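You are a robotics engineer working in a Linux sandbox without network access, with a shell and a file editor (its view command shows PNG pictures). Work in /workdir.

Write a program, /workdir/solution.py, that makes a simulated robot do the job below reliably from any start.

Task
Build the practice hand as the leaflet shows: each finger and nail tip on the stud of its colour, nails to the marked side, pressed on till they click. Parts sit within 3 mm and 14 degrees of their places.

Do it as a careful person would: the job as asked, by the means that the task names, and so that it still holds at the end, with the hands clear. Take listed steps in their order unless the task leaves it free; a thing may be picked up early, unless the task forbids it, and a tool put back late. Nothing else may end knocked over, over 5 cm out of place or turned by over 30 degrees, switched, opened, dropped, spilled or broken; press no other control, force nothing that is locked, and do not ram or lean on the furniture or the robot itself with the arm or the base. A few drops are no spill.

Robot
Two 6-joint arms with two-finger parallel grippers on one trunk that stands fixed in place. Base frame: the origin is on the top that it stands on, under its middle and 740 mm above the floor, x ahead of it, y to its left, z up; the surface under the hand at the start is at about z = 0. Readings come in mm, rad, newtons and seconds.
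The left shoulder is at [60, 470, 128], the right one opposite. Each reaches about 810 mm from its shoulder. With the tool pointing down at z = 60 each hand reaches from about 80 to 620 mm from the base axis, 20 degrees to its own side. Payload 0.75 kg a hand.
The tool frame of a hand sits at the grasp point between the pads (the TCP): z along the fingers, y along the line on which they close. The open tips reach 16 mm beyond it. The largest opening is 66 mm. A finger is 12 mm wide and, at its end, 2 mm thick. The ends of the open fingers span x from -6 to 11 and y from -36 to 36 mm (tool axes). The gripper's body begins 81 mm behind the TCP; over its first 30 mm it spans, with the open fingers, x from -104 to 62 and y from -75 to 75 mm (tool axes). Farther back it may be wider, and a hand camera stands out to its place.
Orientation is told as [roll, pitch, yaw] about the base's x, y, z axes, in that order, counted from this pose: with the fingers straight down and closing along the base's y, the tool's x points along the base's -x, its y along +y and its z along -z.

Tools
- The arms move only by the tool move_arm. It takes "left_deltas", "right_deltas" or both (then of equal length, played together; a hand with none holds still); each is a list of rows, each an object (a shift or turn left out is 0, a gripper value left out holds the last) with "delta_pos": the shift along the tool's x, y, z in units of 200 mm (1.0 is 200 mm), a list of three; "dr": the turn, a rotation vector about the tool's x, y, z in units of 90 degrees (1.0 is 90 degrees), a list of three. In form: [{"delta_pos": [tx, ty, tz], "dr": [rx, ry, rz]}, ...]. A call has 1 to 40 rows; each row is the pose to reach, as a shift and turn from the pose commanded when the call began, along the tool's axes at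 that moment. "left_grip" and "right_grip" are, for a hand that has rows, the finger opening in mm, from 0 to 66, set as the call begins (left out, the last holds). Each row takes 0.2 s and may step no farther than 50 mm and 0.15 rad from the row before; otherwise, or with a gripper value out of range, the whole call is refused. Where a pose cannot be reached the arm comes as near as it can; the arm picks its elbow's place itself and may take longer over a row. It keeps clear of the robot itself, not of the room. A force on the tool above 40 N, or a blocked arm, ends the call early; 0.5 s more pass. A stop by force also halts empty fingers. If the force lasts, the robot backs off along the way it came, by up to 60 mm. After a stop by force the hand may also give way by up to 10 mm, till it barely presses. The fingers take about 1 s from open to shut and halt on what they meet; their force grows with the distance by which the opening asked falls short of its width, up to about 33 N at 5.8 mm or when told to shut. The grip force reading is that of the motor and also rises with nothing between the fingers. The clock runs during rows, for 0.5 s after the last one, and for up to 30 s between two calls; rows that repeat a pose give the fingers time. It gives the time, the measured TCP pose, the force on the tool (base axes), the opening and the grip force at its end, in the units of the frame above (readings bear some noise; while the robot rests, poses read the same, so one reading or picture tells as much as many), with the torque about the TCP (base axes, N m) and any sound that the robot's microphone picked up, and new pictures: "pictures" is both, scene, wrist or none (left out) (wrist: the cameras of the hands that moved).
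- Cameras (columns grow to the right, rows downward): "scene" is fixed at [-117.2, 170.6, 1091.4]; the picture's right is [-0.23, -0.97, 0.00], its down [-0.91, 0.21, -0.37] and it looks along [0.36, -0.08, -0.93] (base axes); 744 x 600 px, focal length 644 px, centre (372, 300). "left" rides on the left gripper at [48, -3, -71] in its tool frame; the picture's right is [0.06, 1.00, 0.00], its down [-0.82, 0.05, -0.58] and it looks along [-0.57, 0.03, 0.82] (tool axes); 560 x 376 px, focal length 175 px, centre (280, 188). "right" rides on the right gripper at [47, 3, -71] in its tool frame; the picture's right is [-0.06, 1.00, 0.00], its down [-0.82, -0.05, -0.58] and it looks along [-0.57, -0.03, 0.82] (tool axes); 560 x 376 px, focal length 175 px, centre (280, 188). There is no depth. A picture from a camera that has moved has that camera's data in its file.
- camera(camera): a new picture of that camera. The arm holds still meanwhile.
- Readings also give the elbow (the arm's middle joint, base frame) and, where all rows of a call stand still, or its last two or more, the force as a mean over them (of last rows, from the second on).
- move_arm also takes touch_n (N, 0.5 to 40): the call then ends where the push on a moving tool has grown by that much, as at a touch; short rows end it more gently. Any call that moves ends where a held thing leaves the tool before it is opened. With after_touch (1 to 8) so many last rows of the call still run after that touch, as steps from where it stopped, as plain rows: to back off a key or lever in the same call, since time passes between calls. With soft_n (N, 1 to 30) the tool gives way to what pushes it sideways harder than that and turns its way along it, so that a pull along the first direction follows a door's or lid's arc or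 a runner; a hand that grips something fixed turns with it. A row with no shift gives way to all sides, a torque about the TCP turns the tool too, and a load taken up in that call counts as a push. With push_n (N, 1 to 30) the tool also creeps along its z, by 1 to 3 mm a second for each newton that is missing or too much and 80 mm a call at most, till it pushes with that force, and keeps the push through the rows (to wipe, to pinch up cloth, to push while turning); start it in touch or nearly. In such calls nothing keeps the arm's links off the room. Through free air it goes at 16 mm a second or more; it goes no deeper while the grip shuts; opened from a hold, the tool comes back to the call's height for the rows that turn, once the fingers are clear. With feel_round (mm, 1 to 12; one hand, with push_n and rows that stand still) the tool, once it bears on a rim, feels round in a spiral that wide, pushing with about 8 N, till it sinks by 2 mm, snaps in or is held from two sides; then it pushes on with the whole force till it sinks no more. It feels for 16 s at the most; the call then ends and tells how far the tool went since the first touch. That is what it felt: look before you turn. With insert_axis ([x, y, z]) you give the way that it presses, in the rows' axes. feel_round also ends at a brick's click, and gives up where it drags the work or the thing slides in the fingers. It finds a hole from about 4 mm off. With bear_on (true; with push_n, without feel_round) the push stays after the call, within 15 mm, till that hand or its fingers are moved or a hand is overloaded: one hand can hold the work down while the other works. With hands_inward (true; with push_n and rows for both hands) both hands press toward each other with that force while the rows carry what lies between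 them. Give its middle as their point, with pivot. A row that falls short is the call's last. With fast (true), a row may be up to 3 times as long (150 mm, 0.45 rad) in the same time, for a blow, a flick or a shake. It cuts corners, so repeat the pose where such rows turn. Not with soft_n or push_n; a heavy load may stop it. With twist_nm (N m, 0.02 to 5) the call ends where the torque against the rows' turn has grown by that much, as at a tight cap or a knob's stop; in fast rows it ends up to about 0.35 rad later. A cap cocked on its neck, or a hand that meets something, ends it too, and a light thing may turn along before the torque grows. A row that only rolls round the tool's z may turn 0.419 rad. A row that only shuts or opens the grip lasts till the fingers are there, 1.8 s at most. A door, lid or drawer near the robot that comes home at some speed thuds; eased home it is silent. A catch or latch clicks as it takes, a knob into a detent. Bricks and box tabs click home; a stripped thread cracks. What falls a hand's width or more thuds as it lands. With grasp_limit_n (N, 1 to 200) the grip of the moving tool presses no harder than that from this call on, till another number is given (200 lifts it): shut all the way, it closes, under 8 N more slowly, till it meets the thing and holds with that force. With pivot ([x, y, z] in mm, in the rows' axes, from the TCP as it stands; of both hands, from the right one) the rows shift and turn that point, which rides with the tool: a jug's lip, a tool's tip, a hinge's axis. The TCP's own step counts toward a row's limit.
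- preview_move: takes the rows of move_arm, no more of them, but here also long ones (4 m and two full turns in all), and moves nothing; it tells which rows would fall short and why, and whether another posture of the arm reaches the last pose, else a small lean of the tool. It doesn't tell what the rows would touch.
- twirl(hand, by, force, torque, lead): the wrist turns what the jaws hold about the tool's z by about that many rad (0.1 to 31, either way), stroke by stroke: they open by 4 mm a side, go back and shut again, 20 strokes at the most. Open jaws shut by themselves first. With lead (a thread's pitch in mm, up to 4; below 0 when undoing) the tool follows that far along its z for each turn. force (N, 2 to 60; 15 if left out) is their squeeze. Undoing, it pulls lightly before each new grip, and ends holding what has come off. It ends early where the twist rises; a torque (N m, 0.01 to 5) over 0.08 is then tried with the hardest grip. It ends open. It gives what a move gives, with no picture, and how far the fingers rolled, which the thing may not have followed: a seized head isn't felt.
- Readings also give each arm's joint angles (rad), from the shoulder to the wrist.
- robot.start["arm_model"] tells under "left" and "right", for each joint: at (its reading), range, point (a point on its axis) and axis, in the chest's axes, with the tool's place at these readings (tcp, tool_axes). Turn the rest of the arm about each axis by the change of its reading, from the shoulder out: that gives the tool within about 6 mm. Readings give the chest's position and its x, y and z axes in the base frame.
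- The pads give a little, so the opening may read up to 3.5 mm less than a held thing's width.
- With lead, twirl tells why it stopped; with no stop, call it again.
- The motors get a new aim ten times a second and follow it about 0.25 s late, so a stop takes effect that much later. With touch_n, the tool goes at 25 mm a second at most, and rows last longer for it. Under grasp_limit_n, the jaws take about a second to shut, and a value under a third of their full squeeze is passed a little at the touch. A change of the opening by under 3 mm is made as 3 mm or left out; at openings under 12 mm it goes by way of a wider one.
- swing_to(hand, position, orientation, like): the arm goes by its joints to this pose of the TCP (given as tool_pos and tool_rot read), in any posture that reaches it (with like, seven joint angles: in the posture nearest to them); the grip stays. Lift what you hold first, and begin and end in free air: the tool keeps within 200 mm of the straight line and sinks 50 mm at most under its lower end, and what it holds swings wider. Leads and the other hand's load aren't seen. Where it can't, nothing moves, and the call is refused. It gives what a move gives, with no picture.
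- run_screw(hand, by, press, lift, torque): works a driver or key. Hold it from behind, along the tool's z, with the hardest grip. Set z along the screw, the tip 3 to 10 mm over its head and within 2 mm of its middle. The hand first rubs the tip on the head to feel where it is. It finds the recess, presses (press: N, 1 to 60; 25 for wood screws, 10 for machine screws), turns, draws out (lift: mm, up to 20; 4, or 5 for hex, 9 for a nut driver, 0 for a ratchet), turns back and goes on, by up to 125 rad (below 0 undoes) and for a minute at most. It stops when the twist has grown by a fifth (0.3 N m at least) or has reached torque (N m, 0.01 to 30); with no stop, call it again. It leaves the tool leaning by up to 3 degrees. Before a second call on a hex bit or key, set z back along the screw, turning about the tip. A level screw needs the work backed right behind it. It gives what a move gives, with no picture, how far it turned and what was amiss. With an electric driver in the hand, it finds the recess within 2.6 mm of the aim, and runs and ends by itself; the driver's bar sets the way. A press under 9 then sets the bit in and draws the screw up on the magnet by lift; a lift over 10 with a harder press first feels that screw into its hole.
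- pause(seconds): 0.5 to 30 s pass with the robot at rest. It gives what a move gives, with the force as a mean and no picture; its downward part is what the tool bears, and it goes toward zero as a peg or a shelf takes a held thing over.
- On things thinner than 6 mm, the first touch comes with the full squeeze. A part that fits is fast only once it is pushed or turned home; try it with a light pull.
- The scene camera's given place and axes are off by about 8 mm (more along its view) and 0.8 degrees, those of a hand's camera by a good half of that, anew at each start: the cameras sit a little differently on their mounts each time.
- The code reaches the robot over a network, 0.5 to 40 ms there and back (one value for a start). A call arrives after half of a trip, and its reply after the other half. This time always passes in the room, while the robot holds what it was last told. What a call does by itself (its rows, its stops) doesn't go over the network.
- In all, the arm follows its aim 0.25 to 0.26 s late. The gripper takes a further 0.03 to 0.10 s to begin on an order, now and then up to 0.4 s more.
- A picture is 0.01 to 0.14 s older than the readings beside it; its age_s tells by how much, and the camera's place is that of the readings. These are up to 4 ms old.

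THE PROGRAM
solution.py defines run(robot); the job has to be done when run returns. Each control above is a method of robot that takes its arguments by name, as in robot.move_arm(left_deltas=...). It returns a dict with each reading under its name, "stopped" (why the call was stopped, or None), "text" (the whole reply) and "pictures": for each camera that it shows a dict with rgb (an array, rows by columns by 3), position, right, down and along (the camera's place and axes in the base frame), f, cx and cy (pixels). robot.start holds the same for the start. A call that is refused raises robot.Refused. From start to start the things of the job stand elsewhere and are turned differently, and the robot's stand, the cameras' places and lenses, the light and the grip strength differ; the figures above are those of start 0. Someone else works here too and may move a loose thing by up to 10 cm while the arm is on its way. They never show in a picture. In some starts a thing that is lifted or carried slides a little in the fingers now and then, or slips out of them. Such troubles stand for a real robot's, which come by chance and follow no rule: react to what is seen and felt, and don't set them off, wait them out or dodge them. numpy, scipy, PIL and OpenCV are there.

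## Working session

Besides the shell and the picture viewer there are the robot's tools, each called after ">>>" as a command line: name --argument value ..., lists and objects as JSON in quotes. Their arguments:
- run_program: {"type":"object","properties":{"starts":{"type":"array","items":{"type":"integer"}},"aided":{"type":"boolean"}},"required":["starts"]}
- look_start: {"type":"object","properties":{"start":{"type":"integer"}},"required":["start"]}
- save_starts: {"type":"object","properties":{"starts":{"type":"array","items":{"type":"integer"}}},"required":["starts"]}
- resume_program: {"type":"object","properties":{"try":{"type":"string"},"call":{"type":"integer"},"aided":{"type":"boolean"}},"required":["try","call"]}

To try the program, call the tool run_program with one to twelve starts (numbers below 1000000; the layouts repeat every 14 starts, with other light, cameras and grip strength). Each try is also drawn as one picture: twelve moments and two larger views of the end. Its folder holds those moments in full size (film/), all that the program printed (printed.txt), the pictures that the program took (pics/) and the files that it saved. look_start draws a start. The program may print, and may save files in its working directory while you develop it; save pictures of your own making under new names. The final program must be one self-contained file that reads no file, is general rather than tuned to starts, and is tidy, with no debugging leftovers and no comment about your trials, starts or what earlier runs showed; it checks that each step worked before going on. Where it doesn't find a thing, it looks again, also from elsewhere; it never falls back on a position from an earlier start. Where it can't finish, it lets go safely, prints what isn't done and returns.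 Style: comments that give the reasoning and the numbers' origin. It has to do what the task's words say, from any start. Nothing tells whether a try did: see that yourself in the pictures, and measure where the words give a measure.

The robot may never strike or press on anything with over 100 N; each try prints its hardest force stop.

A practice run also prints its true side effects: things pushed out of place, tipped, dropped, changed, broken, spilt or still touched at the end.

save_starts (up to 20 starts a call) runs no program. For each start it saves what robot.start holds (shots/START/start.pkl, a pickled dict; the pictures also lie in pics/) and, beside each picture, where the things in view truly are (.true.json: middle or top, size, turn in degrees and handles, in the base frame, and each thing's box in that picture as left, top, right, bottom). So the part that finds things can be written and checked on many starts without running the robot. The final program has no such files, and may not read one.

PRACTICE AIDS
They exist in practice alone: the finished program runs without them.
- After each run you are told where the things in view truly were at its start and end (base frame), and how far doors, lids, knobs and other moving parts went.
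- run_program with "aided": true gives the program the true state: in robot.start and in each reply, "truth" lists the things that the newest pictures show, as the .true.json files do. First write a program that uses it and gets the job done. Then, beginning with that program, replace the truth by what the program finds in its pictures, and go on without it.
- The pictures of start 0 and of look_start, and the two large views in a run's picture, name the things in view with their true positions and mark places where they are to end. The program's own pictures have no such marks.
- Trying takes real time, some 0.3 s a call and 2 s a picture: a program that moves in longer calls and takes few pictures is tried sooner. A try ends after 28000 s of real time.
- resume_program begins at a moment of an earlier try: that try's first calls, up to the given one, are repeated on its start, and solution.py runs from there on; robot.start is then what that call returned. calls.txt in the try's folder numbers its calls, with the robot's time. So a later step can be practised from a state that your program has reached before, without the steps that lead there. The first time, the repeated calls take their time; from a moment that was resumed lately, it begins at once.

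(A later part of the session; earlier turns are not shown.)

```bash
cd /workdir; cat src/d_finding.py
```

```text
# --------------------------------------------------------------------------------------
# Finding the things
# --------------------------------------------------------------------------------------

HOLE_FLOOR, HOLE_RADIUS = 15.0, 11.0
STAND_RADIUS, STAND_FOOT = 62.0, 12.0
LEAFLET_HALF, LEAFLET_HEIGHT, LEAFLET_SLOPE = 210.0, 265.0, 0.51  # an A3 sheet leaning back

Fit = collections.namedtuple("Fit", "pose area score")
FAINT = 0.1  # a score below this means that the thing is not there


class Part:
    """A finger or a nail tip, and what is known of its place."""

    def __init__(self, colour, is_nail):
        self.colour, self.is_nail = colour, is_nail
        self.name = f"{colour} {'nail tip' if is_nail else 'finger'}"
        self.radius, self.length = (NAILS if is_nail else FINGERS)[colour]
        self.shape = (nail_shape if is_nail else finger_shape)(colour)
        self.middle = self.length / 2 * UP
        self.paint = np.array([0, -0.6 * self.radius, self.length / 2] if is_nail else [0, 0, BAND_HEIGHT / 2])
        self.seat = pose(COLLARS[colour] + is_nail * (FINGERS[colour][1] - STUD_HEIGHT) * UP)
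        self.pose = None  # while it is loose on the table or a board, and has been found
        self.mounted, self.failures = False, 0

    def laid_flat(self, matrix, level):
        """That pose brought to rest on a level surface. A nail tip sinks forward by 9 degrees
        with its shell on top, and with its shell below it is propped up by 4."""
        shell_up = -matrix[2, 1] * self.is_nail
        dip = np.interp(shell_up, (-1, 0, 0.8), (-4, 0, 9)) * DEG + np.arcsin(matrix[2, 2])
        axes = turn(dip * unit(np.cross(UP, matrix[:3, 2]))) @ matrix[:3, :3]
        middle = np.r_[place(matrix, self.middle)[:2], level + self.radius - 0.3 - 1.2 * shell_up]
        return pose(middle - axes @ self.middle, axes)

    def upright(self, matrix=None):
        return (self.pose if matrix is None else matrix)[2, 2] > np.cos(25 * DEG)


def visible(view, points):
    """Which points fall into the picture, beside the hand's fingers; and their pixels."""
    pixels = view.project(points)
    ahead = (points - view.eye) @ view.camera[:3, 2] > 20
    inside = (abs(pixels - view.size / 2) < view.size / 2 - 4).all(-1)
    return ahead * inside * sample(clear_of_hand(view), pixels), pixels


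def best_views(views, point, count=4):
    """The nearest views that show a point and its surroundings."""
    around = point + 16 * np.array([X, -X, Y, -Y])
    showing = [view for view in views if visible(view, around)[0].min() > 0.5]
    return sorted(showing, key=lambda view: np.linalg.norm(view.eye - point))[:count]


def mosaic(views, points, layers):
    """At a grid of points, the mean of the layers (a function of the view) over all views."""
    total, weights = 0.0, 1e-3
    for view in views:
        seen, pixels = visible(view, points)
        weight = (seen * (200 / np.linalg.norm(points - view.eye, axis=-1)).clip(0, 1) ** 2)[..., None]
        total, weights = total + weight * sample(layers(view), pixels), weights + weight
    return total / weights


def paint_layers(view):
    """The five colours' masks, blurred so that views a few mm apart still agree."""
    if "paints" not in view.masks:
        view.masks["paints"] = np.dstack([cv2.GaussianBlur(mask(view, c), (0, 0), 1.5) for c in COLOURS])
    return view.masks["paints"]


# The part of the table that is searched, as a grid with rows along x and columns along y.
GRID_STEP, GRID_CORNER = 3.0, np.array([-99.0, -480.0])
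GRID = np.dstack([*(np.mgrid[:215, :321] * GRID_STEP + GRID_CORNER[:, None, None]), np.zeros((215, 321))])


def on_grid(image, points):
    """Values of an image of GRID at (n, m, 2 or 3) points."""
    return sample(image, (points[..., 1::-1] - GRID_CORNER[::-1]) / GRID_STEP + 0.5)


def flat_poses(xs, ys, yaws):
    x, y, yaw = (axis.ravel() for axis in np.meshgrid(xs, ys, yaws))
    return about_axis(2, yaw, np.c_[x, y, 0 * x])


def find_leaflet(views):
    """The pose of the middle of the leaflet's lower edge; its x points away from the robot.

    The sheet is where no table shows, with table to be seen before and beside it.
    """
    def table(view):
        near = 1 - ramp(np.linalg.norm(cv2.blur(view.chroma, (3, 3)), axis=2), 0.05, 0.1)
        return np.dstack([near, near]).astype(np.float32)

    poses = flat_poses(np.arange(240, 480, 8), np.arange(-200, 201, 10), np.arange(-27, 28, 3) * DEG)
    along, total = np.linspace(-1, 1, 15) * (LEAFLET_HALF - 10), 0
    for height in (0, 40):
        image = mosaic(views, GRID + height * UP, table)[..., 0].astype(np.float32)
        back = LEAFLET_SLOPE * height
        inside = [(back + depth, y, 0) for y in along for depth in ((5, 15, 30) if height == 0 else (0,))]
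        outside = [(back, side * (LEAFLET_HALF + gap), 0) for side in (1, -1) for gap in (8, 16, 24, 32)]
        outside += [(-depth, y, 0) for y in along for depth in (5, 15)] if height == 0 else []
        for points, sign in ((inside, -1), (outside, 1)):
            total = total + sign * (on_grid(image, place(poses, points)) - 0.4).sum(1)
    return poses[np.argmax(total)]


class Scene:
    """Where everything is believed to be."""

    def __init__(self):
        self.parts = [Part(colour, is_nail) for is_nail in (False, True) for colour in COLOURS]
        self.boards, self.stand, self.leaflet, self.parts_unknown = {}, None, None, False
        self.first_boards = {}  # where they stood before any was slid aside

    def loose(self):
        return [part for part in self.parts if part.pose is not None]

    def holes(self):
        return np.concatenate([place(board, np.c_[BOARD_HOLES, [HOLE_FLOOR] * 5])
                               for board in self.boards.values()])

    def beyond_boards(self, points):
        """How far points lie outside the nearest board's outline; below 0 on a board."""
        return np.min([(abs(place(inverse(board), points)[..., :2]) - BOARD_HALF).max(-1)
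                       for board in self.boards.values()], 0)

    def surface(self, points):
        """The height of what a part would rest on at these points."""
        height = np.where(self.beyond_boards(points) < 0, BOARD_TOP, 0.0)
        on_stand = np.linalg.norm((points - self.stand[:3, 3])[..., :2], axis=-1) < STAND_RADIUS
        return np.where(on_stand, STAND_FOOT, height)

    def built_shape(self):
        """The stand with the parts that are on it, in the stand's frame."""
        return sum((part.shape.moved(part.seat) for part in self.parts if part.mounted), stand_shape())

    def fit_stand(self, views, near, spread=6.0):
        """Fits the stand from a rough pose, by its colours alone."""
        match = Match(views, self.built_shape(), near, skin_weight=0)
        fitted = match.refine(near, near, [spread, spread, 2, 0, 0, spread / 50])
        return Fit(fitted, *match.rate(fitted))

    def fit_seat(self, part, views):
        """A part's seat, fitted by its own stud alone, since a finger has some play."""
        stud_middle = place(self.stand @ part.seat, STUD_HEIGHT / 2 * UP)
        match = Match(views, self.built_shape(), self.stand, skin_weight=0, focus=(stud_middle, 14))
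        return match.refine(self.stand, self.stand, [1.5, 1.5, 0, 0, 0, 0], (1.5, 0.7, 0.7)) @ part.seat

    def find_stand(self, views):
        """The stand's pose, from the row of five colours at the height of its studs."""
        poses = flat_poses(np.arange(40, 400, 4), np.arange(-170, 171, 4), [0.0])
        images = {z: mosaic(views, GRID + (z + 4) * UP, paint_layers).astype(np.float32)
                  for z in {collar[2] for collar in COLLARS.values()}}
        images = [np.sqrt(images[z][..., i]) for i, (_, _, z) in enumerate(COLLARS.values())]
        trials = []
        for yaw in np.arange(0, 360, 5) * DEG:
            studs = place(poses @ flat_pose(0, 0, yaw), list(COLLARS.values()))
            votes = sum(on_grid(image, studs[:, i:i + 1]) for i, image in enumerate(images))
            trials.append((votes.max(), poses[votes.argmax()] @ flat_pose(0, 0, yaw)))
        rough = max(trials, key=lambda trial: trial[0])[1]
        return self.fit_stand(best_views(views, rough[:3, 3] + 105 * UP) or views, rough).pose

    def standing_pose(self, part, spot, yaw):
        """Upright with its paint at that spot, or in the hole that is there."""
        foot = spot - turn(yaw * UP) @ part.paint
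        holes = self.holes()
        gaps = np.linalg.norm((holes - foot)[:, :2], axis=1)
        return flat_pose(*foot[:2], yaw, HOLE_FLOOR if gaps.min() < 8 else self.surface(foot))

    def lying_pose(self, part, spot, direction, roll):
        axes = turn(direction * UP) @ turn(np.pi / 2 * Y) @ turn(roll * UP)
        foot = spot - axes @ part.paint
        return part.laid_flat(pose(foot, axes), self.surface(foot + axes @ part.middle))

    def match(self, part, views, near):
        """Compares a part near that pose with views, as far as the boards let it be seen."""
        shape = part.shape
        if part.upright(near) and abs(near[2, 3] - HOLE_FLOOR) < 2:
            shape = Shape([(np.maximum(corners, [-99, -99, 3.5]), *rest) for corners, *rest in shape.pieces],
                          shape.colours)
        low = place(near, shape.corners)[:, 2].max() < BOARD_TOP + 3
        return Match(views, shape, near, slack=10, cover=self.beyond_boards if low else None)

    def fit_part(self, part, views, near, spread=4.0):
        """Fits a part from a rough pose."""
        views = best_views(views, place(near, part.middle))
        if not views:
            return Fit(near, 0.0, -1.0)
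        # An upright part is held to its surface; a lying one may lean on a board's edge.
        free = [spread, spread, 0.3, 0, 0] if part.upright(near) else [spread] * 3 + [0.2, 0.2]
        match = self.match(part, views, near)
        fitted = match.refine(near, near @ pose(part.middle), free + [0.7 * part.is_nail])
        middle = place(fitted, part.middle)
        level = 0.0 if middle[2] < BOARD_TOP + 2 else self.surface(middle)
        if not part.upright(near) and middle[2] < level + part.radius + 4:
            flat, across = part.laid_flat(fitted, level), unit(np.cross(UP, fitted[:3, 2]))
            frame = pose(place(flat, part.middle), np.c_[across, np.cross(flat[:3, 2], across), flat[:3, 2]])
            fitted = part.laid_flat(match.refine(flat, frame, [spread, 0, spread, 0, 0.2, 0.7 * part.is_nail],
                                                 (1.5, 1.5, 0.7, 0.7)), level)
        area, score = match.rate(fitted)
        # One view alone is easily matched by a wrong pose.
        return Fit(fitted, area * min(len(views) / 2, 1), score)

    def fit_level(self, part, view):
        """Fits a part to a single view, which can only tell how it has slid on its surface."""
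        match = self.match(part, [view], part.pose)
        fitted = match.refine(part.pose, pose(place(part.pose, part.middle)), [3, 3, 0, 0, 0, 0.1 * (not part.upright())])
        return Fit(fitted, *match.rate(fitted))

    def fit_at(self, part, views, spot):
        """Tries every way in which a part can rest with its paint at a spot."""
        views, fits = best_views(views, spot), [Fit(None, 0.0, -1.0)]
        if views:
            turns = np.arange(4 if part.is_nail else 1) * np.pi / 2
            standing = [self.standing_pose(part, spot, yaw + step) for yaw in turns for step in (0, np.pi / 4)]
            lying = [self.lying_pose(part, spot, direction, roll)
                     for direction in np.arange(16) * np.pi / 8 for roll in turns]
            match = Match(views, part.shape, pose(spot - part.shape.middle), slack=part.length / 2 + 5,
                          cover=self.beyond_boards if self.beyond_boards(spot) > 0 else None)
            for trials, count in ((standing, 1), (lying, 3)):
                rated = sorted(((match.rate(trial, 3), trial) for trial in trials), key=lambda r: -r[0][0])
                fits += [self.fit_part(part, views, trial) for (_, score), trial in rated[:count] if score > -0.1]
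        return max(fits, key=lambda fit: fit.area)

    def paint_spots(self, views, around):
        """{colour: the likeliest spots of that colour, just above the table or the boards}."""
        floor = GRID + self.surface(GRID)[..., None] * UP
        votes = np.max([mosaic(views, floor + height * UP, paint_layers) for height in (8, 22, 36, 50)], 0)
        # The leaflet's drawings and the stand have the same colours.
        sheet = place(inverse(self.leaflet), GRID)
        votes[(sheet[..., 0] > -8) & (abs(sheet[..., 1]) < LEAFLET_HALF + 5)] = 0
        votes[(abs(place(inverse(self.stand), GRID)[..., :2] + [14, 0]) < [70, 24]).all(-1)] = 0
        for solid in BASE_DRUMS.values():
            votes[solid.distance(GRID + 40 * UP) < -12] = 0
        if around is not None:
            votes[np.linalg.norm(GRID - around, axis=-1) > 140] = 0
        spots = {}
        for colour, image in zip(COLOURS, np.moveaxis(votes.astype(np.float32), -1, 0)):
            image = cv2.GaussianBlur(image, (0, 0), 1)
            peaks = (image == cv2.dilate(image, np.ones((11, 11), np.uint8))) & (image > 0.02)
            spots[colour] = (floor[peaks] + 12 * UP)[np.argsort(-image[peaks])[:4]]
        return spots

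    def find_parts(self, views, wanted, around=None):
        """Searches the table, or just round a point, for parts; those not seen get no pose."""
        spots = self.paint_spots(views, around)
        fits = [(part, self.fit_at(part, views, spot)) for part in wanted for spot in spots[part.colour]]
        for part in wanted:
            if part.pose is not None:
                fits.append((part, self.fit_part(part, views, part.pose)))
            part.pose = None
        # A nail tip's shape fits inside a finger, so what explains the most comes first.
        for part, fit in sorted(fits, key=lambda pair: -pair[1].area):
            if fit.score > FAINT and part.pose is None and all(
                    np.linalg.norm(place(other.pose, other.middle) - place(fit.pose, part.middle)) > 30
                    for other in self.loose() if other.colour == part.colour):
                part.pose = self.fit_part(part, views, fit.pose).pose
                part.score = fit.score  #dbg

    def fit_boards(self, views, slack):
        """Fits the boards anew, to those edges that lie within so many mm of their outlines."""
        outlines = outlines_in(views)
        for share in (1, 1 / 3, 1 / 9, 1 / 27):
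            gate, near = max(share * slack, 4), []
            for view, side, pixels in outlines:
                ranges = np.linalg.norm(view.on_plane(pixels, BOARD_TOP) - view.eye, axis=1)
                misses = ranges * abs(outline_distance(view.local_rays(pixels), view.camera, self.boards[side]))
                near.append((view, side, pixels[(misses < gate) & (ranges < 450)]))
            self.boards, _ = fit_outlines([outline for outline in near if len(outline[2]) > 10], self.boards,
                                          max(share * slack / 3, 0.8), firmness=150 / slack)

    def fit_neighbours(self, part, views):
        for other in self.loose():
            if other is not part and np.linalg.norm((other.pose - part.pose)[:3, 3]) < 110:
                fit = self.fit_part(other, views, other.pose)
                if fit.score > 0.5:
                    other.pose = fit.pose

    def crease_votes(self, part, view):
        """Round an upright finger, from above 0 where this view shows the knuckle's dark
        creases to below 0 where it shows plain skin. They mark the nail side."""
        outward = np.c_[np.cos(AROUND), np.sin(AROUND), 0 * AROUND]
        knuckle = place(self.fit_level(part, view).pose, KNUCKLE * (part.length - STUD_HEIGHT) * UP)
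        heights = np.arange(-4.6, 7.5, 0.4)
        seen, pixels = visible(view, knuckle + (part.radius - 0.3) * outward + heights[:, None, None] * UP)
        weights = ramp(outward @ heading(bearing(view.eye - knuckle)), 0.3, 0.6) * seen.min(0)
        shade, depths = np.log(sample(view.rgb.astype(np.float32).mean(2), pixels) + 5), []
        # Up each strip of skin, three lines 2.6 mm apart are fitted beside an even change of
        # shade. Blurred as they are here, real ones come out about 0.2 deep.
        for middle in np.arange(-0.9, 1.9, 0.3):
            lines = np.exp(-0.5 * ((heights[:, None] - middle - [-2.6, 0, 2.6]) / 0.7) ** 2).sum(1)
            depths.append(np.linalg.pinv(np.c_[-lines, heights, np.ones_like(heights)])[0] @ shade)
        depth = max(depths, key=lambda depth: np.maximum(depth, 0) ** 2 @ weights)
        return np.clip(depth / 0.1 - 1, -1, 1) * weights


AROUND, CREASE_SPAN = np.arange(-180, 180, 2) * DEG, 37 * DEG


def nail_side(votes):
    """The bearing at which creases best fit the votes, or else where they could still be
    hidden; and the share of them that has been seen."""
    apart = abs(wrap(AROUND[:, None] - AROUND))
    band = ramp(CREASE_SPAN - apart, -5 * DEG, 5 * DEG)
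    shares = band @ votes / band[0].sum()
    best = np.argmax(shares + 0.05 * np.cos(apart) @ np.minimum(votes, 0) / len(votes))
    return AROUND[best], shares[best]


def stud_edges():
    """The edges of a finger's stud, in short pieces: their middles, their runs, and the way
    that they face. Radius 4, flat at 2.4 and a chamfer of 1.2 by 1 were fitted to pictures."""
    angles = (np.arange(40) + 0.5) * np.pi / 20
    outward = np.c_[np.cos(angles), np.sin(angles), 0 * angles]
    rings = [np.minimum(radius * outward + height * UP, [99, flat, 99])
             for radius, flat, height in ((4, 2.4, 0), (4, 2.4, 8.8), (2.8, 1.2, 9.8))]
    side = np.where(rings[0][:, 1:2] >= 2.4, Y, outward)
    edges = [(ring, (np.roll(ring, -1, 0) - np.roll(ring, 1, 0)) / 2, facing)
             for ring, facing in zip(rings, (side, side + 1.2 * UP, 0 * side + UP))]
    rises = np.arange(0.5, 8.8, 0.6)[:, None] * UP
    edges += [(rises + [x, 2.4, 0], 0 * rises + 0.6 * UP, 0 * rises + [x, 3.6, 0]) for x in (3.2, -3.2)]
    return [np.concatenate(column) for column in zip(*edges)]


def stud_turn(view, top):
    """By how much a held finger is turned about its axis from the pose of its top.

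    The glossy stud mirrors its surroundings, so it is fitted by its edges, not its colour.
    """
    turns, (middles, runs, facings) = np.arange(-45, 46, 3) * DEG, stud_edges()
    tops = top @ about_axis(2, turns, 0)
    points = place(tops, middles)
    shown = ((place(tops, middles + facings) - points) * (view.eye - points)).sum(-1) > 0
    pixels = view.project(points)
    across = (view.project(place(tops, middles + runs)) - pixels)[..., ::-1] * [1, -1]
    lengths = np.linalg.norm(across, axis=-1)
    across *= 0.9 / lengths[..., None]
    image, scores = np.log(cv2.GaussianBlur(view.rgb.astype(np.float32), (0, 0), 0.5) + 12), []
    for shift in itertools.product(range(-4, 5), repeat=2):
        step = np.linalg.norm(sample(image, pixels + shift + across) - sample(image, pixels + shift - across), axis=-1)
        scores.append(((np.minimum(step, 0.8) - 0.2) * lengths * shown).sum(1))
    # The mean over the good fits; a small turn is likelier than a large one.
    scores = np.max(scores, 0) - 0.5 * (turns / (15 * DEG)) ** 2
    return np.average(turns, weights=np.exp(scores - scores.max()))


def fit_held(part, view, held):
    """Fits a part's pose in the tool's frame: it can slide along the pads, swivel and spin."""
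    axis = held[:3, 2]
    pinch = pose(held[:3, 3] + axis * (axis @ (PINCH - held[:3, 3])), np.c_[np.cross(Y, axis), Y, axis])
    match = Match([view], part.shape, view.tool @ held, slack=10, skin_weight=0.4)
    match.windows[0].known[..., 0] = 1  # the camera looks in between the jaws, which hide none of the paint
    fitted = match.refine(view.tool @ held, view.tool @ pinch, [1.5, 0.3, 1.5, 0, 0.07, 0.15 * part.is_nail])
    top = fitted @ pose((part.length - STUD_HEIGHT) * UP)
    if not part.is_nail and unit(view.eye - top[:3, 3]) @ top[:3, 2] > 0.4:
        fitted = fitted @ flat_pose(0, 0, stud_turn(view, top))
    return Fit(inverse(view.tool) @ fitted, *match.rate(fitted))
```

```bash
cd /workdir; cat src/e_room.py src/f_arm.py
```

```text
# --------------------------------------------------------------------------------------
# Keeping clear of things
# --------------------------------------------------------------------------------------

PINCH = np.array([3.5, 0.0, 13.0])  # in the tool's frame: mid-pad, 3 mm short of the tips


def box_surface(low, high, pitch=13.0):
    """Points on the faces of a box."""
    axes = [np.linspace(a, b, int(np.ceil((b - a) / pitch)) + 1) for a, b in zip(low, high)]
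    points = np.stack(np.meshgrid(*axes), -1).reshape(-1, 3)
    return points[((points == low) | (points == high)).any(1)]


# The gripper's rail, its small camera and its large camera, in the tool's frame.
BODY_POINTS = np.concatenate([box_surface((-20, -75, -95), (20, 75, -71)),
                              box_surface((43, -11, -105), (62, 11, -71)),
                              box_surface((-112, -22, -137), (-60, 22, -95))])
# Balls (x, y, z, radius) that cover the gripper's housing, the forearm and the upper arm.
HOUSING_BALLS = np.array([(0, 0, z, 42) for z in (-125, -150, -175, -200)], float)
FOREARM_BALLS = np.array([(x, 0, 0, 38) for x in range(60, 300, 40)], float)
UPPER_ARM_BALLS = np.array([(x, y, z, 15) for y in (-27, 27)
                            for x, z in ((0, 150), (0, 200), (0, 250), (0, 305), (60, 305))], float)


def hand_balls():
    """Balls that cover the shut gripper, and the way that each goes as it opens (-1, 0, 1)."""
    points = [np.c_[BODY_POINTS, np.zeros(len(BODY_POINTS))]]
    for z in (16.2, 12, 8, 4, 0, -6, -12, -18, -24, -30, -36, -42, -52, -62):
        low, high, inner, outer = (np.interp(-z, -JAW[:, 0], column) for column in JAW.T[1:])
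        ring = box_surface((low, inner, z), (high, outer, z), 8.0)
        ring = ring[np.isin(ring[:, 0], (low, high)) | np.isin(ring[:, 1], (inner, outer))]
        points += [np.c_[ring * [1, side, 1], np.full(len(ring), side)] for side in (1, -1)]
    points, sides = np.split(np.concatenate(points), [3], axis=1)
    # Far from the tips the gripper's place is less sure: by 4 % of the way.
    slack = 0.04 * np.maximum(np.linalg.norm(points - PINCH, axis=1) - 45, 0)
    return np.concatenate([np.c_[points, slack], HOUSING_BALLS]), np.r_[sides[:, 0], [0] * len(HOUSING_BALLS)]


HAND_BALLS, HAND_SIDES = hand_balls()


def part_balls(part):
    """Balls along a part's axis that cover it."""
    heights = np.linspace(part.radius - 1, part.length - part.radius + 2, 7)
    return np.c_[0 * heights, 0 * heights, heights, np.full(7, part.radius)]


class Solid:
    """A box, or with one half width a round rod along z, and the gap to be kept from it."""

    def __init__(self, frame, half_widths, heights, gap):
        self.frame = frame @ pose(np.mean(heights) * UP)
        self.half, self.gap = np.r_[half_widths, np.ptp(heights) / 2], gap
        self.reach = abs(self.frame[:3, :3]) @ (self.half if len(self.half) == 3 else self.half[[0, 0, 1]])

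    def distance(self, points):
        local = abs((points - self.frame[:3, 3]) @ self.frame[:3, :3])
        if len(self.half) == 2:
            local = np.stack([np.hypot(local[..., 0], local[..., 1]), local[..., 2]], -1)
        beyond = local - self.half
        return np.linalg.norm(np.maximum(beyond, 0), axis=-1) + np.minimum(beyond.max(-1), 0)

    def crowding(self, points, radii):
        """For (n, m, 3) balls, n numbers: 0 where the gap is kept, and 1 at a touch."""
        return np.maximum(1 - (self.distance(points) - radii).min(1) / self.gap, 0) ** 2


def fixed_solids():
    """The table and the robot's own fixed parts, and the wall with a sill on its right."""
    solids = [Solid(pose(), (2000, 2000), (-100, 0), 1.5),
              Solid(pose(), (48,), (0, 105), 15),
              Solid(pose(100 * UP, turn(-16.5 * DEG * Y)), (24,), (0, 500), 15),
              Solid(pose(-695 * Y), (2000, 100), (0, 1000), 12),
              Solid(pose((-160, -652, 0)), (200, 100), (260, 320), 8)]
    for shoulder in SHOULDER.values():
        foot = pose(shoulder * [1, 1, 0])
        solids += [Solid(foot, (98,), (0, 25), 8), Solid(foot, (60,), (0, 165), 12)]
    return solids


# The robot itself keeps the hand, as its motors read it, out of this drum (from preview_move).
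BASE_DRUMS = {hand: Solid(pose(shoulder * [1, 1, 0]), (108,), (0, 86), 10) for hand, shoulder in SHOULDER.items()}


def part_solids(part, matrix, gap):
    top = part.length - (0 if part.is_nail else STUD_HEIGHT)
    return [Solid(matrix, (part.radius - 0.5,), (0, top), gap),
            Solid(matrix, (3.4,), (0, part.length), gap / 2)][:1 if part.is_nail else 2]


class Room:
    """All that an arm could run into, as now known, but for the part or the board (told by
    its side) that it is to handle."""

    def __init__(self, scene, but=None):
        self.solids = fixed_solids()
        if scene.stand is None:
            # Before the first look: anything on the table, and the leaflet at its nearest.
            self.solids += [Solid(pose(200 * X), (300, 400), (0, 140), 20),
                            Solid(pose(360 * X, turn(27 * DEG * Y)), (75, 350), (-50, 290), 20)]
            return
        sheet = scene.leaflet @ pose(rotation=turn(np.arctan(LEAFLET_SLOPE) * Y)) @ pose(70 * X)
        self.solids += [Solid(sheet, (75, LEAFLET_HALF + 5), (-60, 300), 15),
                        Solid(scene.stand, (STAND_RADIUS,), (0, STAND_FOOT), 5),
                        Solid(scene.stand @ pose(-14 * X), (62, 22), (0, 69), 5),
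                        Solid(scene.stand, (47, 13), (69, 104), 4)]
        self.solids += [Solid(board, BOARD_HALF, (0, BOARD_TOP), 3.5)
                        for side, board in scene.boards.items() if side != but]
        if scene.parts_unknown:
            self.solids.append(Solid(pose(200 * X), (300, 400), (0, 80), 8))
        for part in scene.parts:
            seat = scene.stand @ part.seat
            if part.mounted:
                self.solids += part_solids(part, seat, 3)
            elif not part.is_nail and part is not but:
                self.solids.append(Solid(seat, (3.4,), (0, STUD_HEIGHT), 4))
            if part.pose is not None and part is not but:
                self.solids += part_solids(part, part.pose, 6)

    def crowding(self, points, radii):
        total, radii = np.zeros(len(points)), np.broadcast_to(radii, points.shape[1])
        low, high = points.min(0) - radii[:, None], points.max(0) + radii[:, None]
        for solid in self.solids:
            middle, reach = solid.frame[:3, 3], solid.reach + solid.gap
            near = ((middle + reach > low) & (middle - reach < high)).all(1)
            if near.any():
                total += solid.crowding(points[:, near], radii[near])
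        return total

    def free_space(self, points):
        """The distance from points to the nearest thing other than the table."""
        return np.min([solid.distance(points) for solid in self.solids[1:]], 0)

    def arm_crowding(self, calibration, joints, opening, load=np.zeros((0, 4)), berth=0.0):
        """The crowding of an arm at (n, 6) joints; load is further balls in the tool's frame."""
        _, fore, _, tool = calibration.frames(joints)
        upper, _, _, as_read = link_frames(calibration.hand, joints)  # the wall was measured so
        hand = HAND_BALLS[:, :3] + np.multiply.outer(opening / 2 * np.ones(len(joints)), HAND_SIDES)[..., None] * Y
        links = np.concatenate([place(fore, FOREARM_BALLS[:, :3]), place(upper, UPPER_ARM_BALLS[:, :3])], 1)
        link_radii = np.r_[FOREARM_BALLS[:, 3], UPPER_ARM_BALLS[:, 3]]
        points = np.concatenate([place(tool, hand), place(tool, load[:, :3]), links], 1)
        radii = np.r_[HAND_BALLS[:, 3] + berth, load[:, 3] + berth, link_radii]
        # The gripper's body against its own forearm and upper arm.
        gaps = np.linalg.norm(place(tool, BODY_POINTS[::3])[:, :, None] - links[:, None], axis=-1) - link_radii
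        own = np.maximum(1 - gaps.min((1, 2)) / 15, 0) ** 2
        return self.crowding(points, radii) + own + BASE_DRUMS[calibration.hand].crowding(place(as_read, hand), 0)


# The joints' working ranges: short of their ends, of a stretched elbow and of a straight
# wrist, where the arm might turn its forearm over.
WORKING_LOW = np.array([-2.9, -1.5, -1.0, -2.3, 0.3, -2.95])
WORKING_HIGH = np.array([2.9, 1.15, 1.45, 2.3, 2.12, 2.95])


def strain(joints):
    """A cost for nearing the working ranges' ends; infinite beyond them."""
    room = np.minimum(joints - WORKING_LOW, WORKING_HIGH - joints)
    cost = (np.maximum(1 - room / 0.3, 0) ** 2).sum(-1)
    return np.where((room > 0).all(-1), cost, np.inf)


def cheapest(costs, crowding):
    """The index with the least sum of cost and weighted crowding (or None), and that sum.

    Crowding is slow to reckon, so it is asked for in batches, from the lowest cost up.
    """
    order = np.argsort(costs)[:np.isfinite(costs).sum()]
    best, least = None, np.inf
    for start in range(0, len(order), 40):
        batch = order[start:start + 40]
        if costs[batch[0]] >= least:
            break
        crowded = crowding(batch)
        totals = np.where(crowded < 1, costs[batch] + 8 * crowded, np.inf)
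        if totals.min() < least:
            best, least = batch[totals.argmin()], totals.min()
    return best, least


# --------------------------------------------------------------------------------------
# Moving an arm
# --------------------------------------------------------------------------------------

class Setback(Exception):
    """A step did not work; the text says what was seen or felt."""


def rows_between(start, end, length, angle):
    """How many rows of at most that length and angle lead from one pose to another."""
    step = inverse(start) @ end
    return int(max(np.linalg.norm(step[:3, 3]) / length, np.linalg.norm(turn_vector(step)) / angle)) + 1


class Arm:
    """One arm. It steers by its joints, since that is where its sag and friction arise."""

    # A joint only starts to move once its aim leads it by this much (from small test steps).
    FRICTION = np.array([5, 10, 10, 3, 3, 5]) * 1e-3

    def __init__(self, robot, hand):
        self.robot, self.hand, self.reply = robot, hand, robot.start
        mount = inverse(read_tool(robot.start, hand)) @ read_camera(robot.start["pictures"][hand])
        self.calibration = Calibration(hand, mount)
        # Rows count from the commanded pose, which is never reported; it is kept track of
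        # here, and is only a guess at first and after a stop.
        self.aim, self.aim_known = read_tool(robot.start, hand), False
        self.lead, self.clicked = np.zeros(6), False
        self.held, self.load = None, np.zeros((0, 4))  # a held part's pose and balls, in the tool's frame

    @property
    def joints(self):
        return solve_joints(self.hand, read_tool(self.reply, self.hand))

    @property
    def tool(self):
        return self.calibration.tool(self.joints)

    @property
    def opening(self):
        return self.reply[self.hand + "_grip_width"]

    def sag(self, joints):
        """By how much the aim must lead shoulder and elbow to bear the arm's weight."""
        wrist = link_frames(self.hand, joints)[2][..., :3, 3] - SHOULDER[self.hand]
        out = np.hypot(wrist[..., 0], wrist[..., 1])[..., None]
        return (np.array([0, 4, -9, 0, 0, 0]) - out * np.array([0, 0.054, 0, 0, 0, 0])) * 1e-3

    def note(self, reply):
        self.reply = reply
        self.clicked |= any(sound in str(reply.get("heard")) for sound in ("snap", "click"))

    def send(self, aims, grip=None, **options):
        """One call of move_arm through these commanded poses."""
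        steps = []
        for start, end in zip([self.aim, *aims], aims):
            count = rows_between(start, end, 45, 0.14)
            steps += [inverse(self.aim) @ blend(start, end, (i + 1) / count) for i in range(count)]
        options[self.hand + "_deltas"] = [
            {"delta_pos": (step[:3, 3] / 200).tolist(), "dr": (turn_vector(step) / (np.pi / 2)).tolist()}
            for step in steps]
        if grip is not None:
            options[self.hand + "_grip"] = float(np.clip(grip, 0, 66))
        self.note(self.robot.move_arm(**options))
        self.aim = aims[-1]
        stopped = self.reply["stopped"] or ("fell short" if "out of reach" in self.reply["text"] else None)
        if stopped or "push_n" in options:
            self.aim, self.aim_known, self.lead = read_tool(self.reply, self.hand), False, np.zeros(6)
        note_call(self, options)  #dbg
        if stopped and "push_n" not in options:
            raise Setback(f"the {self.hand} arm {stopped}")

    def take_aim(self):
        """Makes the commanded pose known again, by a swing to where the hand is."""
        if not self.aim_known:
            aim = link_frames(self.hand, self.joints + self.sag(self.joints))[3]
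            angles = Rotation.from_matrix(aim[:3, :3] @ POINTING_DOWN).as_euler("xyz")
            try:
                self.note(self.robot.swing_to(hand=self.hand, position=aim[:3, 3].tolist(),
                                              orientation=angles.tolist(),
                                              like=list(self.reply[self.hand + "_joint angles"])))
                self.aim, self.aim_known, self.lead = aim, True, np.zeros(6)
                note_call(self, {self.hand + '_deltas': []})  #dbg
            except self.robot.Refused as refusal:
                print(f"The {self.hand} arm goes on from its measured pose: {refusal}")

    def follow(self, path, **options):
        """Takes the joints through a path, one row a point, with sag and friction made up for."""
        aims, before = [], self.joints
        for joints in path:
            moving = abs(joints - before) > 0.0015
            self.lead = np.where(moving, 0.8 * self.FRICTION * np.sign(joints - before), self.lead)
            before = np.where(moving, joints, before)
            aims.append(link_frames(self.hand, joints + self.sag(joints) + self.lead)[3])
        # Rows are told from the call's first pose, so one call must turn less than half round.
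        for start in range(0, len(aims), 20):
            self.send(aims[start:start + 20], **options)

    def line(self, goal, step=15.0, **options):
        """Moves the tool straight to a pose, by rows of at most that length."""
        start = self.tool
        count = rows_between(start, goal, step, 0.08)
        path = self.calibration.joints(np.array([blend(start, goal, (i + 1) / count) for i in range(count)]))
        if not np.isfinite(path).all() or abs(np.diff([self.joints, *path], axis=0)).max() > 0.6:
            raise Setback(f"the {self.hand} arm cannot reach")
        self.follow(path, **options)

    def settle(self, goal, point=PINCH, tolerance=0.8):
        """Corrects what friction has left, till a point of the tool is that near its place."""
        joints = self.calibration.joints(goal)
        for _ in range(4):
            miss, error = np.linalg.norm(place(self.tool, point) - place(goal, point)), joints - self.joints
            if miss < tolerance and abs(error).max() < 0.012:
                break
            # A joint that fell short is pushed on; one that overshot has to be turned round.
            lead = np.where(error * self.lead > 0, self.lead + error, 0.7 * self.FRICTION * np.sign(error))
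            self.lead = np.where(abs(error) > 0.0012, lead.clip(-0.035, 0.035), self.lead)
            self.send([link_frames(self.hand, joints + self.sag(joints) + self.lead)[3]])

    def grip(self, opening, squeeze=200):
        self.send([self.aim], grip=opening, grasp_limit_n=squeeze)

    def hold(self, part, held):
        balls = part_balls(part)
        self.held, self.load = held, np.c_[place(held, balls[:, :3]), balls[:, 3]]

    def release(self, opening):
        self.held, self.load = None, self.load[:0]
        self.grip(opening)

    def look(self):
        self.send([self.aim], pictures="wrist")
        return View(self.calibration, self.reply)

    def between(self, start, end):
        """Joints from one posture to the next, in steps that a row allows (50 mm, 0.15 rad)."""
        shares = np.linspace(0, 1, 21)[:, None]
        tools = link_frames(self.hand, start + shares * (end - start))[3]
        shift = np.linalg.norm(np.diff(tools[:, :3, 3], axis=0), axis=1).max()
        spin = (Rotation.from_matrix(tools[1:, :3, :3]) * Rotation.from_matrix(tools[:-1, :3, :3]).inv())
        count = int(20 * max(shift / 30, spin.magnitude().max() / 0.11)) + 1
        return start + np.linspace(0, 1, count + 1)[1:, None] * (end - start)

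    def travel(self, goal, room, grip=None):
        """Goes to a tool pose by the joints, first rising and last sinking as far as is needed."""
        self.take_aim()
        ends = [self.joints, self.calibration.joints(goal)]
        opening = max(self.opening, grip or 0)

        def raised(joints, height):
            """Higher up, or drawn in as well where the arm is too short for that."""
            tool = self.calibration.tool(joints)
            inward = unit((SHOULDER[self.hand] - tool[:3, 3]) * [1, 1, 0])
            trials = self.calibration.joints(np.array([shifted(tool, height * (UP + share * inward))
                                                       for share in (0, 0.3, 0.6, -0.3, -0.6)]))
            return trials[np.isfinite(strain(trials)) & (abs(trials - joints).max(1) < 1.2)][:1]

        routes = [[ends[1]]]
        for rise, sink in itertools.product((0, 50, 110, 170), repeat=2):
            first, last = (list(raised(joints, height)) if height else []
                           for joints, height in zip(ends, (rise, sink)))
            # Some routes pass a posture well clear of the wall and the arm's own base.
            middle = np.r_[np.mean(ends, 0)[0], -0.1, -0.1, 0, 1.6, np.mean(ends, 0)[5]]
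            routes += [first + last + [ends[1]]] + [first + [middle] + last + [ends[1]]] * (rise == sink)
        # Each corner is repeated, because the arm follows late and would cut it.
        paths = [np.concatenate([[*self.between(a, b), b] for a, b in zip([ends[0]] + route, route)])
                 for route in routes]
        best, least = None, np.inf
        for path in sorted(paths, key=len):
            if len(path) < least:
                cost = len(path) + 15 * room.arm_crowding(self.calibration, path, opening, self.load, 12).sum()
                best, least = (path, cost) if cost < least else (best, least)
        crowding = room.arm_crowding(self.calibration, np.array([ends[0], *best]), opening, self.load)
        if crowding.max() > max(1.0, crowding[0] + 0.2):
            raise Setback(f"the {self.hand} arm finds no clear way")
        self.follow(best, grip=grip)
```

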